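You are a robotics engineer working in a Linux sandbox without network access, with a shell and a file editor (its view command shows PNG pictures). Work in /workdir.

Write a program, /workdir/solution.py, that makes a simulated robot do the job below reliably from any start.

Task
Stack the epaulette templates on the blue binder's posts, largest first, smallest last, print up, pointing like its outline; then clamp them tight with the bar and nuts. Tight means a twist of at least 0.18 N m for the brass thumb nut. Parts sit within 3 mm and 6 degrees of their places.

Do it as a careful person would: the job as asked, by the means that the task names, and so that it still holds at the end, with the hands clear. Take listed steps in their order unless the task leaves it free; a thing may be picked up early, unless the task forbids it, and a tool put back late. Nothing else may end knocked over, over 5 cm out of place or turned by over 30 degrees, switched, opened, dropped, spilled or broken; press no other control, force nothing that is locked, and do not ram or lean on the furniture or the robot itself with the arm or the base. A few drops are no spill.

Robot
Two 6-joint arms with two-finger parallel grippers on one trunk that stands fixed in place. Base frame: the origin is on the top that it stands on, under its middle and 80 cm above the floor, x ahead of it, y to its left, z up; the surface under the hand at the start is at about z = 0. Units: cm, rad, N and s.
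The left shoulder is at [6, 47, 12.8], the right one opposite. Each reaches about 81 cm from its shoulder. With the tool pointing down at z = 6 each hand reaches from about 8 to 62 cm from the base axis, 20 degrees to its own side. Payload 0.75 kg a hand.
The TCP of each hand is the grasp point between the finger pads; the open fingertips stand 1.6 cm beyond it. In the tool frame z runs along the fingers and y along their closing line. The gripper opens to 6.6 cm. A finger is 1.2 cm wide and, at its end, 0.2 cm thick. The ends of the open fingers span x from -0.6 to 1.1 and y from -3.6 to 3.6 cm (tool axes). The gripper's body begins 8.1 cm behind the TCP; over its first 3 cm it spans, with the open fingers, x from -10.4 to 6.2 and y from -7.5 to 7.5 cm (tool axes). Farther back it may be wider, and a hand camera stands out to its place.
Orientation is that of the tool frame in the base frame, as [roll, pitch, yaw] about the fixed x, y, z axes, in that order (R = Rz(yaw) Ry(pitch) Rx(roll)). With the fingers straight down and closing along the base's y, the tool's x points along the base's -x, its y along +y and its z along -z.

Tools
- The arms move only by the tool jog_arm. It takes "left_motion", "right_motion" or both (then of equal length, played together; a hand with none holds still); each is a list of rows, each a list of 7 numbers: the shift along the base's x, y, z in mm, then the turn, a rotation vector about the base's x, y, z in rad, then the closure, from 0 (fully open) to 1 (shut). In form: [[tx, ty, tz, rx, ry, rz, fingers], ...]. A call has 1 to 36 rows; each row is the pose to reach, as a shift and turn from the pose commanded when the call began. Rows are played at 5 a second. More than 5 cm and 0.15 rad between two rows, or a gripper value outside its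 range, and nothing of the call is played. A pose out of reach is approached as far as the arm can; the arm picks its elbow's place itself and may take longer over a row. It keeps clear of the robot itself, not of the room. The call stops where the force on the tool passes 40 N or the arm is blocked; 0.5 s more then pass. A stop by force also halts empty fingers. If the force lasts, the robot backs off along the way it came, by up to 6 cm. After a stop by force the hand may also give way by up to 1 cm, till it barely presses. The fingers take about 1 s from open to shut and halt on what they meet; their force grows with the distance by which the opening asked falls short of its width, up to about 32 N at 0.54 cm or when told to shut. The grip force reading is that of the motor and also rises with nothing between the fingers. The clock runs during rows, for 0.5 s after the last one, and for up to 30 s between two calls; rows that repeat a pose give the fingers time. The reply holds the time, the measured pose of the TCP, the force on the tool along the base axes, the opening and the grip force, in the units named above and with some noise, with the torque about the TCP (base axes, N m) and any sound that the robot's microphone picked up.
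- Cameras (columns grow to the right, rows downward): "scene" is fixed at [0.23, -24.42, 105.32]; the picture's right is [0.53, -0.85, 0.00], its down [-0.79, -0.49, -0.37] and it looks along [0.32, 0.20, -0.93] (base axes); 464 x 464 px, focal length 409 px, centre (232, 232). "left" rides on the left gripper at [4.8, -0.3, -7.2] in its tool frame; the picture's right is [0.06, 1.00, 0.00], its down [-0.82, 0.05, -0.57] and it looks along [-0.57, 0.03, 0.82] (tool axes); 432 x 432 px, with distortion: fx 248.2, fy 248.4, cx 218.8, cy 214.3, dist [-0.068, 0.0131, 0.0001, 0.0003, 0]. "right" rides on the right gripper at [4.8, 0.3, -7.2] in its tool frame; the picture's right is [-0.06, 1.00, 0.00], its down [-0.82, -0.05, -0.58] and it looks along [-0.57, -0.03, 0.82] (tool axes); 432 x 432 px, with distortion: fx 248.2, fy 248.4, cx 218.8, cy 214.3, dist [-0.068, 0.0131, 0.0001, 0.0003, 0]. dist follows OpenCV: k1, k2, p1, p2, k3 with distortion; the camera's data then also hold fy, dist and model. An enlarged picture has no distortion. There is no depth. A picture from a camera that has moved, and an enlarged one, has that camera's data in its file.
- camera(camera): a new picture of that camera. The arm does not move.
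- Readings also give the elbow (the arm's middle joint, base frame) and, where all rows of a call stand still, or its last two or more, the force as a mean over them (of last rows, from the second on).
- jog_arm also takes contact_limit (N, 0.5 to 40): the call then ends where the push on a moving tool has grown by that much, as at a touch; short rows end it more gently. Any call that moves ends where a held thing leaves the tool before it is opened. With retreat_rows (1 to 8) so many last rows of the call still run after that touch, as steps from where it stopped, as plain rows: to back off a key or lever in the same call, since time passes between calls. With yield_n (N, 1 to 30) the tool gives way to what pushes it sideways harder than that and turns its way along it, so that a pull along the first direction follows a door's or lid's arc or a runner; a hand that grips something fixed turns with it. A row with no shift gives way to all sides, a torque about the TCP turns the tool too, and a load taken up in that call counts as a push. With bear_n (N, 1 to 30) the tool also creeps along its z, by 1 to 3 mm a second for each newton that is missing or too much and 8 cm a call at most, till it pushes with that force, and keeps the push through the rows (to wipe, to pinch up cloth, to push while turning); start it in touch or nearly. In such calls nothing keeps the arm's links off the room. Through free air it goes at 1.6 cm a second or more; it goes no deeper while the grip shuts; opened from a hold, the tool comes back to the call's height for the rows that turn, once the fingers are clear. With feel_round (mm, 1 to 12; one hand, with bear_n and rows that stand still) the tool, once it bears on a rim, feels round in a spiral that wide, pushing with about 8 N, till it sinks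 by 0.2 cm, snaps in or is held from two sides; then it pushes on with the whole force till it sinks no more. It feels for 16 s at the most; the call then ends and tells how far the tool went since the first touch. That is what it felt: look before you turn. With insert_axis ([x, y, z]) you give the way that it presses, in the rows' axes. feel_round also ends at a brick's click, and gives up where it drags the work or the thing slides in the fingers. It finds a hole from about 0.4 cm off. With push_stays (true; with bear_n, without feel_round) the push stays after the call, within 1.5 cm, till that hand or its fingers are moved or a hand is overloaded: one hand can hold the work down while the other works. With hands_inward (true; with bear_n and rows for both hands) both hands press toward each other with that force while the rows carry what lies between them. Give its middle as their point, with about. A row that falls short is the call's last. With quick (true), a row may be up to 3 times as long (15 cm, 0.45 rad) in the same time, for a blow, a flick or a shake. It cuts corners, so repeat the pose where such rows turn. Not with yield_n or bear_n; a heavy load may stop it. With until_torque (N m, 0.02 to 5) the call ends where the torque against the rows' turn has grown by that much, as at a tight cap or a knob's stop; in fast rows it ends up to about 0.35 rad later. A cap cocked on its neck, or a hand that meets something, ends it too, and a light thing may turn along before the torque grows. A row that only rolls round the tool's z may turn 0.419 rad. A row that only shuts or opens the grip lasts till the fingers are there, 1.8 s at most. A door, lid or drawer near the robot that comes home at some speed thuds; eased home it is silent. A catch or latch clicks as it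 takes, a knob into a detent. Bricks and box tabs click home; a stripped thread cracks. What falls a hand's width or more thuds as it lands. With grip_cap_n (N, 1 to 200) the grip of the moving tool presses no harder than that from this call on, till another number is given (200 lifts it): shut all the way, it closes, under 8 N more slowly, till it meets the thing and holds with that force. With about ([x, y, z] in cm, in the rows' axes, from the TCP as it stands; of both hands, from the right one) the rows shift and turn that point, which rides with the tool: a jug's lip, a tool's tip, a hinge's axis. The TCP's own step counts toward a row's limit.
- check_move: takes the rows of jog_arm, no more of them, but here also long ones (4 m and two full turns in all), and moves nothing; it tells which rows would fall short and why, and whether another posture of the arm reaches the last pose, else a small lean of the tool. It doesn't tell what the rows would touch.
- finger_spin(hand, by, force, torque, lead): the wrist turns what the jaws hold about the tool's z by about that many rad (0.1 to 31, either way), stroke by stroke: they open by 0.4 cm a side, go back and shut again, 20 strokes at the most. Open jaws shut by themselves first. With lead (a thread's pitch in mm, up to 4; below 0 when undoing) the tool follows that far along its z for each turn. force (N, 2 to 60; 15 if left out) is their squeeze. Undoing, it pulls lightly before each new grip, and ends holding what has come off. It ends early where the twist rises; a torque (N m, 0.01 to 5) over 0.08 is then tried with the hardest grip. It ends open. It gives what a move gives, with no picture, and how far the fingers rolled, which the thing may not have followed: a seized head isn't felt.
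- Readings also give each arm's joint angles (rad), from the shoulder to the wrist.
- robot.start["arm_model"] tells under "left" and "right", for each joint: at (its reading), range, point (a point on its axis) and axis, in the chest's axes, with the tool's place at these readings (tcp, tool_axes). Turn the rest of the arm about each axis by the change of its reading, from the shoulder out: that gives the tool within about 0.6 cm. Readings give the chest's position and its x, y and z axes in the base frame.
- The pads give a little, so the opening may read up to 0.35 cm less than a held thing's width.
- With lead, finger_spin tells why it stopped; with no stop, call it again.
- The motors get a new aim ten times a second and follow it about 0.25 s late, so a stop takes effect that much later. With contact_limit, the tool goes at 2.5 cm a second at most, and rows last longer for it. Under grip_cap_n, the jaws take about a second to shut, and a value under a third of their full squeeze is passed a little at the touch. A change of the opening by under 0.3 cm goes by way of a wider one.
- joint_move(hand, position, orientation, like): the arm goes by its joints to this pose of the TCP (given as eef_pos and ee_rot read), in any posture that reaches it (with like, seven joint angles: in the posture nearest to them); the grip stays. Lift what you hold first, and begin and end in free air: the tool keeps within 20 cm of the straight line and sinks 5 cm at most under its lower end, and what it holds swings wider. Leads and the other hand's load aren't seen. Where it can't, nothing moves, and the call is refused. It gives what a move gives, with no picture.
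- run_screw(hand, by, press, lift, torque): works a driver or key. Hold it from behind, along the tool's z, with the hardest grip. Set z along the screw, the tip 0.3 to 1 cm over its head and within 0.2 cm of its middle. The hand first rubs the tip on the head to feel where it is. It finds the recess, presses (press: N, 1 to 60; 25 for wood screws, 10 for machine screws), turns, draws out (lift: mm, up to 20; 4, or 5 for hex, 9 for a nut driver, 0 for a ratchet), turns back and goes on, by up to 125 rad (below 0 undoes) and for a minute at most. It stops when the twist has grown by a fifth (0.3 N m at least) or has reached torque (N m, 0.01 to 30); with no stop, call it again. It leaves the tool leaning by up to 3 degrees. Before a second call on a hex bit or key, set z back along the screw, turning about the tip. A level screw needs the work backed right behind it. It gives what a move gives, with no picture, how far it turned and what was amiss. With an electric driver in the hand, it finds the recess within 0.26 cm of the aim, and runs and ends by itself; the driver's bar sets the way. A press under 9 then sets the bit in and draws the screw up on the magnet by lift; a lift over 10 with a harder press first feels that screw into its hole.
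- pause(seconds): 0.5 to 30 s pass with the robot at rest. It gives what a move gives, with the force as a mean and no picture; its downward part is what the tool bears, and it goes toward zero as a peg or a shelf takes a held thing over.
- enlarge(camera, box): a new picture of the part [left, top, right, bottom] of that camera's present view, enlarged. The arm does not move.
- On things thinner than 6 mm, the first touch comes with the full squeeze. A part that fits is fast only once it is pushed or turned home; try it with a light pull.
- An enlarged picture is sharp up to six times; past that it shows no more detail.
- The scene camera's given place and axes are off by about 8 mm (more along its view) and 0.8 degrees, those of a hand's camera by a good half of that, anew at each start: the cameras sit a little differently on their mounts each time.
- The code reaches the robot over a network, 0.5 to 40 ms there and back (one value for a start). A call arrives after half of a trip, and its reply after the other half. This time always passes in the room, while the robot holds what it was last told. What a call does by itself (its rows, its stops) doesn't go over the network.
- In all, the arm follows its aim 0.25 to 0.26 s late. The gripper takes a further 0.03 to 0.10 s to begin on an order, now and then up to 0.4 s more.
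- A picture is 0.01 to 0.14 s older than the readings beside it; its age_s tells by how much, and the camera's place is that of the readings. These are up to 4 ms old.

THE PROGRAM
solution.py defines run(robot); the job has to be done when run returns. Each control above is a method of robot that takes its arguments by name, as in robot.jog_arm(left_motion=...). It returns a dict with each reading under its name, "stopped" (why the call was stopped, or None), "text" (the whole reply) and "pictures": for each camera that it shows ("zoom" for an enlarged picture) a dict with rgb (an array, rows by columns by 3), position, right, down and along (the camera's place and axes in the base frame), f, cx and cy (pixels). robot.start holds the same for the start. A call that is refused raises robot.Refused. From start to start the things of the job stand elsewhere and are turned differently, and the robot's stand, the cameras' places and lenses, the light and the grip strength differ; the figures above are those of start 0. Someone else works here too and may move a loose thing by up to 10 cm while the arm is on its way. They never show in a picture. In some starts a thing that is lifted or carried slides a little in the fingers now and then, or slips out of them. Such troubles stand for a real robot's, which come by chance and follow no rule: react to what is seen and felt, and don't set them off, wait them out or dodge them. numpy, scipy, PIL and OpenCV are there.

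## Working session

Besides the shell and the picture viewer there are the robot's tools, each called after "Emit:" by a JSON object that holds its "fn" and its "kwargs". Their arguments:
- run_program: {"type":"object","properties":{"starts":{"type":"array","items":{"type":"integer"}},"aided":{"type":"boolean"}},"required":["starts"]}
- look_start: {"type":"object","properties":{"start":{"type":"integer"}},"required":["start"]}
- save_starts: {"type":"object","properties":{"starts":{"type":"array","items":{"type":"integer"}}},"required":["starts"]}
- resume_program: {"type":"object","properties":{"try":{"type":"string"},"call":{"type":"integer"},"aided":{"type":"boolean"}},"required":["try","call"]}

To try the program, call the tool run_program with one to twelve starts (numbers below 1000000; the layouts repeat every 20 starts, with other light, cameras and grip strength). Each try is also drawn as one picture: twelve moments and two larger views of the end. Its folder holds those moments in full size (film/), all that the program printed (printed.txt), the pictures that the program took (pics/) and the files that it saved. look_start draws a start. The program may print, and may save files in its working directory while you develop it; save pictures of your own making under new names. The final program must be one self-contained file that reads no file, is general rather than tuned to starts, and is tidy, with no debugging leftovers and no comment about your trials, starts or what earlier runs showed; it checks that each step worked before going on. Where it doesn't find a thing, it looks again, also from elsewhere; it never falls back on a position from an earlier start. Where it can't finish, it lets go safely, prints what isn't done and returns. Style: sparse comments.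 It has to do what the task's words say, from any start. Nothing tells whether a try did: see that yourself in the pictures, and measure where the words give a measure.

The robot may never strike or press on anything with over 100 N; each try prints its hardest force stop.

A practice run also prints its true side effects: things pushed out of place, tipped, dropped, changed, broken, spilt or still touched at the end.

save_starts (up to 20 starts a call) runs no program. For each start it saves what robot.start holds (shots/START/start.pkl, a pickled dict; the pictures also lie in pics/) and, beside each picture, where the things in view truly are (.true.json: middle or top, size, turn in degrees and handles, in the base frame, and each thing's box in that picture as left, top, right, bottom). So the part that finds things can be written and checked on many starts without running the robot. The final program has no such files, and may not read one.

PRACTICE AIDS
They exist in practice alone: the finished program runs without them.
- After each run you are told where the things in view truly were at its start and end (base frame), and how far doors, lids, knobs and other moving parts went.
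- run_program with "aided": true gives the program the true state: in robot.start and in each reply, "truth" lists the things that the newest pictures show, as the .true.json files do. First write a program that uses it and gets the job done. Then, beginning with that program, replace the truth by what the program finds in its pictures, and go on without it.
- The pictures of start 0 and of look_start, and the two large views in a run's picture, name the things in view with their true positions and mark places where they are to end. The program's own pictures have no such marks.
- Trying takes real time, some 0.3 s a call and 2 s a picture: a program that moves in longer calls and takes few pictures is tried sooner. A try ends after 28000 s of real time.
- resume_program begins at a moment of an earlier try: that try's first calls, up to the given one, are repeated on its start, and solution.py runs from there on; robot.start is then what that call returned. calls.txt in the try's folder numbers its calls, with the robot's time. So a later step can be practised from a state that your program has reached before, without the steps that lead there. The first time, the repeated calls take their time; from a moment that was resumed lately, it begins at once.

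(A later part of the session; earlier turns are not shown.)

```bash
cd /workdir && sed -n 97,770p solution.py | head -c 29000
```

```text
# ---------------------------------------------------------------- shapes

def polygon_edges(corners, least, step=0.25):
    points, normals = [], []
    for a, b in zip(corners, np.roll(corners, -1, 0)):
        length = norm(b - a)
        d = (b - a) / length
        for s in np.linspace(step, length - step, max(int(length / step) - 1, least)):
            points.append([*(a + s * d), 0])
            normals.append([d[1], -d[0], 0])
    return np.array(points), np.array(normals)


def circle_edges(x, radius, count, z=0.0):
    a = np.arange(count) * 2 * np.pi / count
    normals = np.c_[np.cos(a), np.sin(a), 0 * a]
    return radius * normals + (x, 0, z), normals


def pentagon(back, shoulder, tip, back_half, shoulder_half):
    return np.array([[back, -back_half], [shoulder, -shoulder_half], [tip, 0],
                     [shoulder, shoulder_half], [back, back_half]])


def rectangle(x, y):
    return np.array([[-x, -y], [x, -y], [x, y], [-x, y]])


def inset(corners, by):
    d = np.roll(corners, -1, 0) - corners
    inward = np.c_[-d[:, 1], d[:, 0]] / np.linalg.norm(d, axis=1)[:, None]
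    before = np.roll(inward, 1, 0)
    return corners + by * (inward + before) / (1 + (inward * before).sum(1))[:, None]


class Edges:
    """A model to fit to pictures. Edges fainter than this share of its strong ones don't count."""
    faint, line, shiny = 0.2, 0.0, False


class Shape(Edges):
    """Edge points of a flat face. The colour mix falls along the normals, or peaks on a line that wide."""

    def __init__(self, name, corners, mix, thickness=0.0, hole=0.0, line=0.0, shiny=False, least=0):
        self.name, self.corners, self.mix = name, corners, np.float32(mix)
        self.thickness, self.line, self.shiny = thickness, line, shiny
        self.points, self.normals = polygon_edges(corners, least)
        for x in (-HOLE_X, HOLE_X) if hole else ():
            points, normals = circle_edges(x, hole, 20)
            self.points, self.normals = np.r_[self.points, points], np.r_[self.normals, -normals]
        self.tangents = np.cross(UP, self.normals)
        self.width = float(np.interp(0, corners[:2, 0], -2 * corners[:2, 1]))
        self.underside = np.c_[corners, np.full(len(corners), -thickness)]
        self.mark = self

    def tone(self, view):
        return view.rgb @ self.mix


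class Nut(Edges):
    """The nut's face. It mirrors the light, so any change of colour counts as its edge."""
    name, width, thickness, faint = "thumb nut", 2 * NUT_RADIUS, NUT_HEIGHT, 0.08

    def __init__(self):
        (rim, outward), (bore, inward) = circle_edges(0, NUT_RADIUS, 40), circle_edges(0, NUT_BORE, 24)
        self.points, self.normals = np.r_[rim, bore], np.r_[outward, -inward]
        self.tangents = np.cross(UP, self.normals)
        self.face = np.r_[circle_edges(0, 0.75, 16)[0], circle_edges(0, 1.0, 16)[0]]

    def tone(self, view):
        return 70 * np.log(view.rgb + 25)


class NutBody(Nut):
    """All the edges that a view shows of a nut in that pose."""
    RINGS = [circle_edges(0, NUT_RADIUS, 36), circle_edges(0, NUT_RADIUS, 36, -DISC_HEIGHT),
             circle_edges(0, NUT_BORE, 28), circle_edges(0, NUT_BORE, 28, -NUT_HEIGHT),
             circle_edges(0, HUB_RADIUS, 20, -NUT_HEIGHT)]
    KNURL = np.concatenate([circle_edges(0, NUT_RADIUS, 40, z)[0] for z in (0.4, -0.25, -0.47, -0.7, -1.75)])
    FLANK = [(NUT_RADIUS, z) for z in (-0.2, -0.4, -0.6, -0.8)] + [(HUB_RADIUS, z) for z in (-1.1, -1.25)]

    def __init__(self, view, pose):
        eye = pose.inv()(view.pose.p)
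        edges = [np.c_[points, normals, np.cross(UP, normals)] for points, normals in self.RINGS]
        if norm(eye[:2]) > 0.3 * norm(eye):
            side = np.cross(UP, eye) / norm(eye[:2])
            edges.append([np.r_[r * out + z * UP, out, UP] for r, z in self.FLANK for out in (side, -side)])
        else:
            edges.pop()  # Face on, the hub does not stand out from the disc.
        edges = np.concatenate(edges)
        x, y, z = (edges[:, :3] + np.arange(0.05, 3, 0.1)[:, None, None] * (eye - edges[:, :3]) / norm(eye)).T
        radius = np.where(z > -DISC_HEIGHT, NUT_RADIUS, HUB_RADIUS) - 0.03
        hidden = np.any((z < -0.005) & (z > 0.005 - NUT_HEIGHT) & (np.hypot(x, y) < radius), 1)
        self.points, self.normals, self.tangents = np.hsplit(edges[~hidden], 3)
        self.facing = self.KNURL[:, :2] @ eye[:2] > 0.4 * NUT_RADIUS * norm(eye)

    def lines(self):
        """Points, tangents and weights for the outline, and for the knurl, which counts against it beyond the disc."""
        knurl = self.KNURL[self.facing]
        weights = np.where((knurl[:, 2] < 0) & (knurl[:, 2] > -DISC_HEIGHT), 1, -1) / 45
        return (self.points, self.tangents, 1 / len(self.points)), (knurl, UP, weights)


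def nut_underside(pose):
    return min(pose(points)[:, 2].min() for points, _ in NutBody.RINGS)


def template_shape(k):
    half, side = 6.9 - 0.3 * k, 2.75 - 0.15 * k
    corners = pentagon(-half, half - 1.8, half, side, side - 0.3)
    shape = Shape(f"template {SIZES[k]}", corners, (0, 1, 0), 0.4, 0.45)
    shape.mark = Shape("printed border", inset(corners, 0.305), (-0.6, -0.6, 0), line=0.04, least=28)
    return shape


PLATE = Shape("binder", rectangle(8, 4), (-1, 0, 1))
OUTLINE = Shape("binder outline", pentagon(-7.31, 5.47, 7.25, 3.22, 2.91), (1, 0, 0), line=0.22)
TEMPLATES = [template_shape(k) for k in range(len(SIZES))]
BAR = Shape("clamp bar", rectangle(4.66, 1.275), (-0.5, 0, 1), 0.8, 0.48, shiny=True)
BAR.mark = Shape("bar over the templates", rectangle(4.65, 1.27), (-0.8, 0, 1), 0.8, 0.48, shiny=True)
NUT = Nut()

TIP_X, TIP_Z, TIP_HALF, TIP_THICKNESS = 0.33, 1.645, 0.5, 0.2
TIP_CORNERS = [(TIP_X + x, 0, TIP_Z) for x in (-TIP_HALF, TIP_HALF)]


def finger_contour(width, side):
    """Corners of a finger as the hand's camera sees it, in the tool frame."""
    corners = np.array([[1.36, 1.31, -1], [0.825, 0.165, TIP_Z], [0.825, 0, TIP_Z],
                        [-0.17, 0, TIP_Z], [-1.09, 0.25, -1]])
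    return (corners + (0, width / 2, 0)) * (1, side, 1)


class Fingers(Edges):
    def __init__(self, width):
        points, normals, tangents = [], [], []
        for side in (-1, 1):
            c = finger_contour(width, side)
            for a, b, inward, spots in ((c[0], c[1], (-1, 0, 0), np.linspace(0, 0.9, 12)),
                                        (c[2], c[3], (0, side, 0), np.linspace(0.25, 0.75, 6)),
                                        (c[3], c[4], (0, side, 0), np.linspace(0.1, 1, 12))):
                points += [a + s * (b - a) for s in spots]
                normals += [inward] * len(spots)
                tangents += [(b - a) / norm(b - a)] * len(spots)
        self.points, self.normals, self.tangents = np.array(points), np.array(normals, float), np.array(tangents)

    def tone(self, view):
        return view.rgb.mean(2)


# ---------------------------------------------------------------- pictures

class Fit:
    def __init__(self, pose, covariance, support, seen):
        self.pose, self.covariance = pose, covariance
        self.support, self.seen = support, seen

    def good(self, support=0.7, seen=0.5):
        return bool(self.support >= support and self.seen >= seen)


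class View:
    """A picture with the pose of its camera."""

    def __init__(self, picture, pose=None):
        self.rgb = np.asarray(picture["rgb"], np.float32)
        if pose is None:
            axes = np.array([picture["right"], picture["down"], picture["along"]], float).T
            pose = Pose(picture["position"], Rotation.from_matrix(axes).as_matrix())
        self.pose = pose
        self.focal = np.array([picture["f"], picture.get("fy") or picture["f"]], float)
        self.centre = np.array([picture["cx"], picture["cy"]]) - 0.5
        self.dist = picture["dist"] if picture.get("dist") is not None else np.zeros(5)
        self.clear = np.zeros(self.rgb.shape[:2], np.uint8)
        self.clear[3:-3, 3:-3] = 1

    def within(self, frame):
        """The same picture, with places reckoned in another frame."""
        view = copy(self)
        view.pose = frame.inv() @ self.pose
        return view

    def project(self, points):
        c = (np.asarray(points, float) - self.pose.p) @ self.pose.R
        xy = np.clip(c[..., :2] / np.maximum(c[..., 2:], 0.1), -2, 2)
        x, y = xy[..., 0], xy[..., 1]
        k1, k2, p1, p2, k3 = self.dist
        r = x * x + y * y
        g = 1 + r * (k1 + r * (k2 + r * k3))
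        bent = np.stack([x * g + 2 * p1 * x * y + p2 * (r + 2 * x * x),
                         y * g + p1 * (r + 2 * y * y) + 2 * p2 * x * y], -1)
        return bent * self.focal + self.centre

    def slid_to(self, point, z):
        """The point at height z that the camera sees in the same direction."""
        sight = point - self.pose.p
        return point + sight * (z - point[..., 2:]) / sight[..., 2:]

    def hide(self, points):
        cv2.fillConvexPoly(self.clear, cv2.convexHull(np.round(self.project(points)).astype(np.int32)), 0)

    def hide_fingers(self, tool, width):
        for side in (-1, 1):
            c = finger_contour(width - 0.2, side)
            self.hide(tool(np.r_[c + (0.1, 0, 0), [c[1] + 2.5 * (c[0] - c[1]), c[3] + 4.2 * (c[4] - c[3]),
                                                   (0, 9 * side, -4)]]))

    def shows(self, uv):
        return map_coordinates(self.clear, [uv[..., 1], uv[..., 0]], order=0) > 0

    def colours(self, points):
        uv = self.project(points)
        uv = uv[self.shows(uv)].astype(np.float32)
        return cv2.remap(self.rgb, uv[None], None, cv2.INTER_LINEAR)[0] if len(uv) else np.zeros((1, 3), np.float32)

    def flatten(self, low, high, z, scale):
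        """The plane at height z as a picture (columns along x, rows along y), and where it is in view."""
        x, y = np.meshgrid(np.arange(low[0], high[0], 1 / scale), np.arange(low[1], high[1], 1 / scale))
        uv = self.project(np.dstack([x, y, 0 * x + z])).astype(np.float32)
        shrink = self.focal[0] / norm(self.pose.p - (x.mean(), y.mean(), z)) / scale
        rgb = cv2.GaussianBlur(self.rgb, (0, 0), 0.4 * shrink) if shrink > 1.3 else self.rgb
        return (cv2.remap(rgb, uv[..., 0], uv[..., 1], cv2.INTER_LINEAR, borderMode=cv2.BORDER_REPLICATE),
                cv2.remap(self.clear, uv[..., 0], uv[..., 1], cv2.INTER_NEAREST).astype(np.float32))

    def match(self, shape, centre, reach, heights, yaws, scale=10, count=1):
        """The best (score, pose) pairs for the shape lying level within reach of centre."""
        size = int(np.linalg.norm(shape.points, axis=1).max() * scale) + 2
        low = np.asarray(centre[:2]) - reach - size / scale
        high = np.asarray(centre[:2]) + reach + (size + 1) / scale
        best, choice, choices = -1.0, 0, []
        for z in heights:
            rgb, clear = self.flatten(low, high, z, scale)
            grey, floor = rgb @ shape.mix, 2 + 0.03 * cv2.blur(rgb.mean(2), (9, 9))
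            if shape.line:
                ridge = cv2.GaussianBlur(grey, (0, 0), 1.2) - cv2.GaussianBlur(grey, (0, 0), 3)
                fields = [clear * ridge / (np.abs(ridge) + floor)]
            else:
                grey = cv2.GaussianBlur(grey, (0, 0), 0.9)
                fields = [-cv2.Sobel(grey, cv2.CV_32F, a, 1 - a, scale=0.25) for a in (1, 0)]
                gain = clear / (np.hypot(*fields) + 2 * floor)
                fields = [f * gain for f in fields]
            for yaw in yaws:
                R = turn(yaw * UP)
                col, row = np.round((shape.points @ R.T)[:, :2] * scale + size).astype(int).T
                score = 0
                for field, weights in zip(fields, [1.0] if shape.line else (shape.normals @ R.T).T):
                    kernel = np.zeros((2 * size + 1, 2 * size + 1), np.float32)
                    np.add.at(kernel, (row, col), weights / len(row))
                    score = score + cv2.matchTemplate(field, kernel, cv2.TM_CCORR)
                choice, best = np.where(score > best, len(choices), choice), np.maximum(score, best)
                choices.append((z, yaw))
        found = []
        for _ in range(count):
            _, top, _, spot = cv2.minMaxLoc(best)
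            found.append((top, level(*(low + (np.array(spot) + size) / scale), *choices[choice[spot[::-1]]])))
            cv2.circle(best, spot, int(2.4 * scale), -1.0, -1)
        return found

    def edges(self, grey, points, normals, tangents, reach, line):
        """For each model point the nearby image edge: its place, its normal and its contrast."""
        uv = self.project(points)
        along = self.project(points + 0.01 * tangents) - uv
        along /= np.linalg.norm(along, axis=1)[:, None] + 1e-12
        across = np.c_[along[:, 1], -along[:, 0]]
        stretch = 100 * (across * (self.project(points + 0.01 * normals) - uv)).sum(1)
        across *= np.sign(stretch)[:, None]
        s = np.arange(-reach - 6, reach + 6.01, 0.25)
        spots = uv[:, None, None] + s[:, None, None] * across[:, None, None] \
            + np.arange(-1, 2)[:, None] * along[:, None, None]
        profiles = np.array([map_coordinates(layer, [spots[..., 1], spots[..., 0]], order=1, mode="nearest").mean(2)
                             for layer in np.atleast_3d(grey).transpose(2, 0, 1)])
        profile = profiles[0]
        if len(profiles) > 1:
            response = np.linalg.norm(gaussian_filter1d(profiles, 3, order=1), axis=0) * 10
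        elif line:
            sigma = max(3.5, 2 * line * np.median(np.abs(stretch)))
            smooth, side = gaussian_filter1d(profile, sigma), int(2.6 * sigma)
            ridge = smooth - np.maximum(np.roll(smooth, side, 1), np.roll(smooth, -side, 1))
            response = 2 * np.minimum(-gaussian_filter1d(profile, sigma, order=2) * sigma ** 2, ridge)
        else:
            response = -gaussian_filter1d(profile, 3, order=1) * 10
        before, here, after = response[:, 23:-25], response[:, 24:-24], response[:, 25:-23]
        s = s[24:-24]
        rank = here * (here >= before) * (here > after) / (1 + (s / reach) ** 2)
        i = np.arange(len(uv)), rank.argmax(1)
        offset = s[i[1]] + 0.125 * (before[i] - after[i]) / np.minimum(before[i] - 2 * here[i] + after[i], -1e-6)
        found = rank[i] > 0
        return uv + (offset * found)[:, None] * across, across, here[i] * found

    def fit(self, shape, guess, slack=(0.5, 0.05), reaches=(6, 4, 2.5, 2)):
        """Pose of the shape from its edges; slack is how far the guess may be off along and about its axes."""
        grey, axes = shape.tone(self), np.kron(np.eye(2), guess.R)
        prior = axes @ np.diag(np.repeat(slack, 6 // len(slack)) ** -2.0) @ axes.T
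        pose, usable = guess, np.ones(len(shape.points), bool)
        if shape.shiny:
            sight = guess.inv()(self.pose.p) - shape.points
            usable = (sight * shape.normals).sum(1) < 0.04 * sight[:, 2]
        for reach in reaches:
            shown = self.shows(self.project(pose(shape.points))) & usable
            if shown.sum() < 12:
                return Fit(guess, np.linalg.inv(prior), 0.0, 0.0)
            points = shape.points[shown]
            target, across, contrast = self.edges(grey, pose(points), shape.normals[shown] @ pose.R.T,
                                                  shape.tangents[shown] @ pose.R.T, reach, shape.line)
            sharp = contrast > max(5.0, shape.faint * np.percentile(contrast, 75))

            def misses(at):
                return ((self.project(at(points)) - target) * across).sum(1)

            for spread in np.geomspace(reach / 2, max(reach / 7, 0.3), 5):
                miss = misses(pose)
                jacobian = np.array([misses(pose.nudged(d)) - miss for d in 1e-4 * np.eye(6)]).T / 1e-4
                weight = sharp / (1 + (miss / spread) ** 2) ** 2 / max(spread, 0.5) ** 2
                information = jacobian.T @ (weight[:, None] * jacobian) + prior
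                pull = jacobian.T @ (weight * miss) + prior @ pose.minus(guess)
                pose = pose.nudged(-np.linalg.solve(information, pull))
        support = np.mean(sharp & (np.abs(misses(pose)) < 0.4 * reaches[-1]))
        return Fit(pose, np.linalg.inv(information), float(support), shown.sum() / usable.sum())

    def best_fit(self, shape, guesses, slack, reaches=(7, 4, 2.5, 2), enough=0.93):
        best = None
        for guess in guesses:
            fit = self.fit(shape, guess, slack, reaches)
            if best is None or fit.support * (fit.seen > 0.4) > best.support * (best.seen > 0.4) + 0.02:
                best = fit
            if best.good(enough):
                break
        return best


class Label:
    """The large print between a template's holes, as one view showed it."""
    HALF, SCALE = np.array([2.2, 1.2]), 16

    def __init__(self, view, pose):
        self.ink = self.sample(view, pose, 0)

    def sample(self, view, pose, margin):
        rgb, clear = view.within(pose).flatten(-self.HALF - margin, self.HALF + margin, 0, self.SCALE)
        light = np.log(cv2.GaussianBlur(rgb.mean(2), (0, 0), 0.8) + 10)
        paper = cv2.GaussianBlur(light * clear, (0, 0), 4) / (cv2.GaussianBlur(clear, (0, 0), 4) + 1e-4)
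        return (light - paper) * clear

    def find(self, view, pose, margin):
        """How well the print is seen on a face within margin of the pose, and that face's pose."""
        scores = cv2.matchTemplate(self.sample(view, pose, margin), self.ink, cv2.TM_CCORR_NORMED)
        _, likeness, _, spot = cv2.minMaxLoc(scores)
        return likeness, pose @ Pose((*(np.array(spot) / self.SCALE - margin), 0))

# ---------------------------------------------------------------- arms

JOINTS = [0, 1, 3, 4, 5, 6]
MAX_SPAN = 58.0
MAX_SAG = 0.05
# How far friction lets each joint trail its command, and how uncertain a small step of it is.
PLAY = np.array([0.004, 0.012, 0.006, 0.003, 0.0025, 0.004])
JERK = np.array([0.0012, 0.003, 0.003, 0.002, 0.002, 0.002])
# Spread of an arm's unknown errors: joint zeros, sag, base pose, camera mount.
ERROR_SPREAD = np.r_[np.radians([0.9, 0.4, 0.4, 2.5, 1.6, 3.2]), [0.003] * 4,
                     [0.35] * 3, [0.004] * 3, 0.38, 0.38, 0.9, [0.007] * 3]


class Arm:
    """One arm: its kinematics with calibrated errors, and moves that allow for joint friction."""

    def __init__(self, robot, side):
        self.robot, self.side, self.sign = robot, side, 1 if side == "left" else -1
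        start, model = robot.start, robot.start["arm_model"][side]
        chest = Pose(start["chest position"], np.array(start["chest axes"], float).T)
        self.zero, self.range = np.array(model["at"])[JOINTS], np.array(model["range"])[JOINTS]
        self.pivots = chest(np.array(model["point"])[JOINTS])
        self.axes = np.array(model["axis"])[JOINTS] @ chest.R.T
        self.axes /= np.linalg.norm(self.axes, axis=1)[:, None]
        self.home = chest @ Pose(model["tcp"], Rotation.from_matrix(np.array(model["tool_axes"]).T).as_matrix())
        self.roll_sign = np.sign(self.axes[5] @ self.home.R[:, 2])
        self.wrist = self.home.inv()(self.pivots[4])
        self.error = np.zeros(len(ERROR_SPREAD))
        self.play, self.lag = PLAY.copy(), np.zeros(6)
        self.closure = 0.0
        self.read(start)
        self.given_mount = self.chain(self.q)[0].inv() @ View(start["pictures"][side]).pose
        self.command, self.sag, self.adrift = self.q.copy(), np.zeros(6), True

    def anchor(self):
        """Gives the command afresh. After a stop it is known only roughly, and a roll would wobble."""
        pose, angles = self.chain(self.command)[0], np.array(self.reply[self.side + "_joint angles"])
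        angles[JOINTS] = self.command
        self.call("joint_move", hand=self.side, position=pose.p.tolist(), like=angles.tolist(),
                  orientation=Rotation.from_matrix(pose.R).as_euler("xyz").tolist())
        self.lag, self.adrift = np.clip(self.command - self.q - self.sag, -self.play, self.play), False

    def call(self, control, **arguments):
        try:
            self.read(getattr(self.robot, control)(**arguments))
        except self.robot.Refused as refusal:
            raise Trouble(f"a move of the {self.side} arm was refused: {refusal}") from None
        return self.reply["stopped"] or ("short of its aim" if "out of reach" in self.reply["text"] else None)

    def chain(self, q):
        """Tool pose and Jacobian of the ideal arm."""
        link, axes, pivots = Pose(), [], []
        for axis, pivot, angle in zip(self.axes, self.pivots, q - self.zero):
            axes.append(link.R @ axis)
            pivots.append(link(pivot))
            R = turn(axis * angle)
            link = link @ Pose(pivot - R @ pivot, R)
        tool = link @ self.home
        return tool, np.r_[np.cross(axes, tool.p - np.array(pivots)).T, np.array(axes).T]

    def true_chain(self, q, error=None):
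        error = self.error if error is None else error
        q = q + error[:6]
        q[1:5] += error[6:10] * self.chain(q)[1][2, 1:5] / 30
        tool, jacobian = self.chain(q)
        return Pose(self.pivots[1]).nudged(error[10:16]) @ Pose(-self.pivots[1]) @ tool, jacobian

    def mount(self, error=None):
        return self.given_mount @ Pose().nudged((self.error if error is None else error)[16:])

    @property
    def tool(self):
        return self.true_chain(self.q)[0]

    @property
    def spin(self):
        """How far the tool is rolled about its z from looking away from the shoulder."""
        return self.q[5] * self.roll_sign

    @property
    def twist(self):
        """The torque that opposes a positive roll."""
        return -self.torque @ self.tool.R[:, 2]

    def facing(self, point, spin, lean=0.0):
        out = point - self.pivots[1]
        return pointing_down(np.arctan2(out[1], out[0]) - spin, lean)

    def solve(self, pose, q, chain=None):
        for _ in range(40):
            tool, jacobian = (chain or self.true_chain)(q)
            miss = pose.minus(tool)
            if np.abs(miss).max() < 2e-5:
                return q
            step = np.linalg.lstsq(jacobian, miss, rcond=1e-5)[0]
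            q = q + step * min(1, 0.5 / np.abs(step[:5]).max())
        return None

    def span(self, pose):
        return norm(pose(self.wrist) - self.pivots[1])

    def posture(self, pose, margin=0.06):
        """Elbow-up joint angles for this tool pose, or None where it is out of reach."""
        if self.span(pose) > MAX_SPAN + 1.5:
            return None
        out = pose(self.wrist) - self.pivots[1]
        q = np.array([np.arctan2(out[1], out[0]) * self.axes[0, 2], 0.2, 1.4, 0, 1.5, 0])
        tool, jacobian = self.true_chain(q)
        q[5] = rotvec(pose.R @ tool.R.T) @ jacobian[3:, 5]
        q = self.solve(pose, q)
        if q is None:
            return None
        q[5] = (q[5] + np.pi) % (2 * np.pi) - np.pi
        return q if np.all((q > self.range[:, 0] + margin) & (q < self.range[:, 1] - margin)) else None

    def reaches(self, *poses):
        return all(self.span(pose) < MAX_SPAN and self.posture(pose, 0.15) is not None for pose in poses)

    def above(self, pose, height):
        """The pose lifted to that height; drawn toward the shoulder and set upright as far as the reach asks."""
        for share in (0, 0.15, 0.3, 0.6, 1):
            lifted = pose.nudged(np.r_[0, 0, max(height - pose.p[2], 0), share * np.cross(UP, pose.R[:, 2])])
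            out = lifted(self.wrist) - self.pivots[1]
            excess = norm(out[:2]) - np.sqrt((MAX_SPAN + 1) ** 2 - out[2] ** 2)
            lifted.p -= max(excess, 0) * out * (1, 1, 0) / norm(out[:2])
            if self.posture(lifted) is not None:
                break
        return lifted

    def read(self, reply):
        side = self.side
        tool = Pose(reply[side + "_eef_pos"], Rotation.from_euler("xyz", reply[side + "_ee_rot"]).as_matrix())
        angles = np.array(reply[side + "_joint angles"])[JOINTS]
        q = self.solve(tool, angles, self.chain)
        self.q = angles if q is None else q
        self.force, self.torque = np.array(reply[side + "_force"]), np.array(reply[side + "_torque"])
        self.width, self.reply = reply[side + "_width"], reply

    def motion(self, rows):
        return {self.side + "_motion": [[*(10 * row[:3]).tolist(), *row[3:].tolist(), self.closure] for row in rows]}

    def play_rows(self, rows, command, **options):
        stopped = self.call("jog_arm", **self.motion(rows), **options)
        self.command = self.q + self.sag if stopped else command
        self.adrift |= bool(stopped)
        return stopped

    def clears_body(self, pose):
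        """Whether the robot lets the hand come down to the pose, with some room to spare."""
        inward = (self.pivots[1] - pose.p) * (1, 1, 0)
        high = self.posture(self.above(pose, POST_Z + 4))
        low = self.posture(Pose(pose.p + 0.6 * (inward / norm(inward) - UP), pose.R))
        if high is None or low is None:
            return False
        origin = self.chain(self.command)[0]
        rows = [self.chain(q + self.sag)[0].minus(origin) for q in (*np.linspace(self.q, high, 13)[1:], low)]
        for before, row in zip(rows, rows[1:]):
            if norm((row - before)[3:]) > np.pi:
                row[3:] *= 1 - 2 * np.pi / norm(row[3:])  # The same turn, counted on past half a circle.
        try:
            return "robot's body" not in self.robot.check_move(**self.motion(rows))["text"]
        except self.robot.Refused:
            return True

    def follow(self, path, rest=0, pressing=False, **options):
        """Plays joint angles. Each joint's command leads it by its friction lag, on the side it moves to."""
        start, lag, last, rows = self.q, self.lag.copy(), self.q.copy(), [np.zeros(6)]
        origin = self.chain(self.command)[0]
        for done, q in enumerate(path):
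            if len(rows) > 28 or norm(rows[-1][3:]) > 2.6:
                return self.follow(path[:done], **options) or self.follow(path[done:], rest, pressing, **options)
            moves = np.abs(q - last) > 0.0007
            lag[moves] = (np.sign(q - last) * self.play)[moves]
            last[moves] = q[moves]
            row = self.chain(last + lag + self.sag)[0].minus(origin)
            pieces = int(max(norm((row - rows[-1])[:3]) / 4.8, norm((row - rows[-1])[3:]) / 0.145)) + 1
            rows += list(np.linspace(rows[-1], row, pieces + 1)[1:])
        rows = [0.6 * rows[1], rows[1]] if len(rows) == 2 and rest > 1 else rows[1:]
        stopped = self.play_rows(rows + rows[-1:] * rest, last + lag + self.sag, **options)
        if stopped or pressing:
            self.lag = np.zeros(6) if stopped else lag
            return stopped
        short = np.where(np.abs(last - start) < 0.05, last - self.q, 0)
        if rest > 1 and np.abs(last - start).max() < 0.05 and norm(self.force) < 8:
            learnt = self.play + 0.12 * np.sign(lag) * short * (lag * self.lag < 0)
            self.play = np.clip(learnt, 0.5 * PLAY, 1.8 * PLAY)
        self.lag = np.clip(lag + short, -self.play, self.play)
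        self.sag = np.clip(self.command - self.q - self.lag, -MAX_SAG, MAX_SAG)
        return None

    def relax(self):
        """Takes the friction lag out of the command, so that the joints don't creep."""
        self.lag = np.zeros(6)
        self.follow([self.q])

    def roll(self, angle, step=0.4, rest=0, **options):
        """Turns the tool about its own z, which takes the last joint alone."""
        origin, count = self.chain(self.command)[0], int(abs(angle) / step) + 1
        rows = list(np.outer(np.arange(1, count + 1) / count, np.r_[0, 0, 0, origin.R[:, 2] * angle]))
        command = self.command + np.r_[np.zeros(5), angle * self.roll_sign]
        command = self.solve(origin @ level(0, 0, 0, angle), command, self.chain)
        stopped = self.play_rows(rows + rows[-1:] * rest, command, **options)
        self.lag = np.clip(self.command - self.q - self.sag, -self.play, self.play)
        return stopped

    def line(self, pose, step=3.0):
        """Joint path that takes the tool straight to the pose."""
        goal = self.posture(pose)
        if goal is None:
            raise Trouble(f"the {self.side} hand cannot reach {np.round(pose.p, 1)}")
        here, path = self.tool, []
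        d = pose.minus(here)
        turns = [self.chain(q)[0] for q in np.linspace(self.q, goal, 5)]
        swing = sum(norm(b.minus(a)[3:]) for a, b in zip(turns, turns[1:]))
        count = int(max(norm(d[:3]) / step, swing / 0.1)) + 1
        for s in np.arange(1, count + 1) / count:
            q = self.q + s * (goal - self.q)
            straight = self.solve(Pose(here.p + s * d[:3], self.true_chain(q)[0].R), q)
            path.append(q if straight is None else straight)
        return path

    def move(self, pose, step=3.0, rest=0, **options):
        return self.follow(self.line(pose, step), rest, **options)

    def expect_no(self, stop):
        if stop:
    
```

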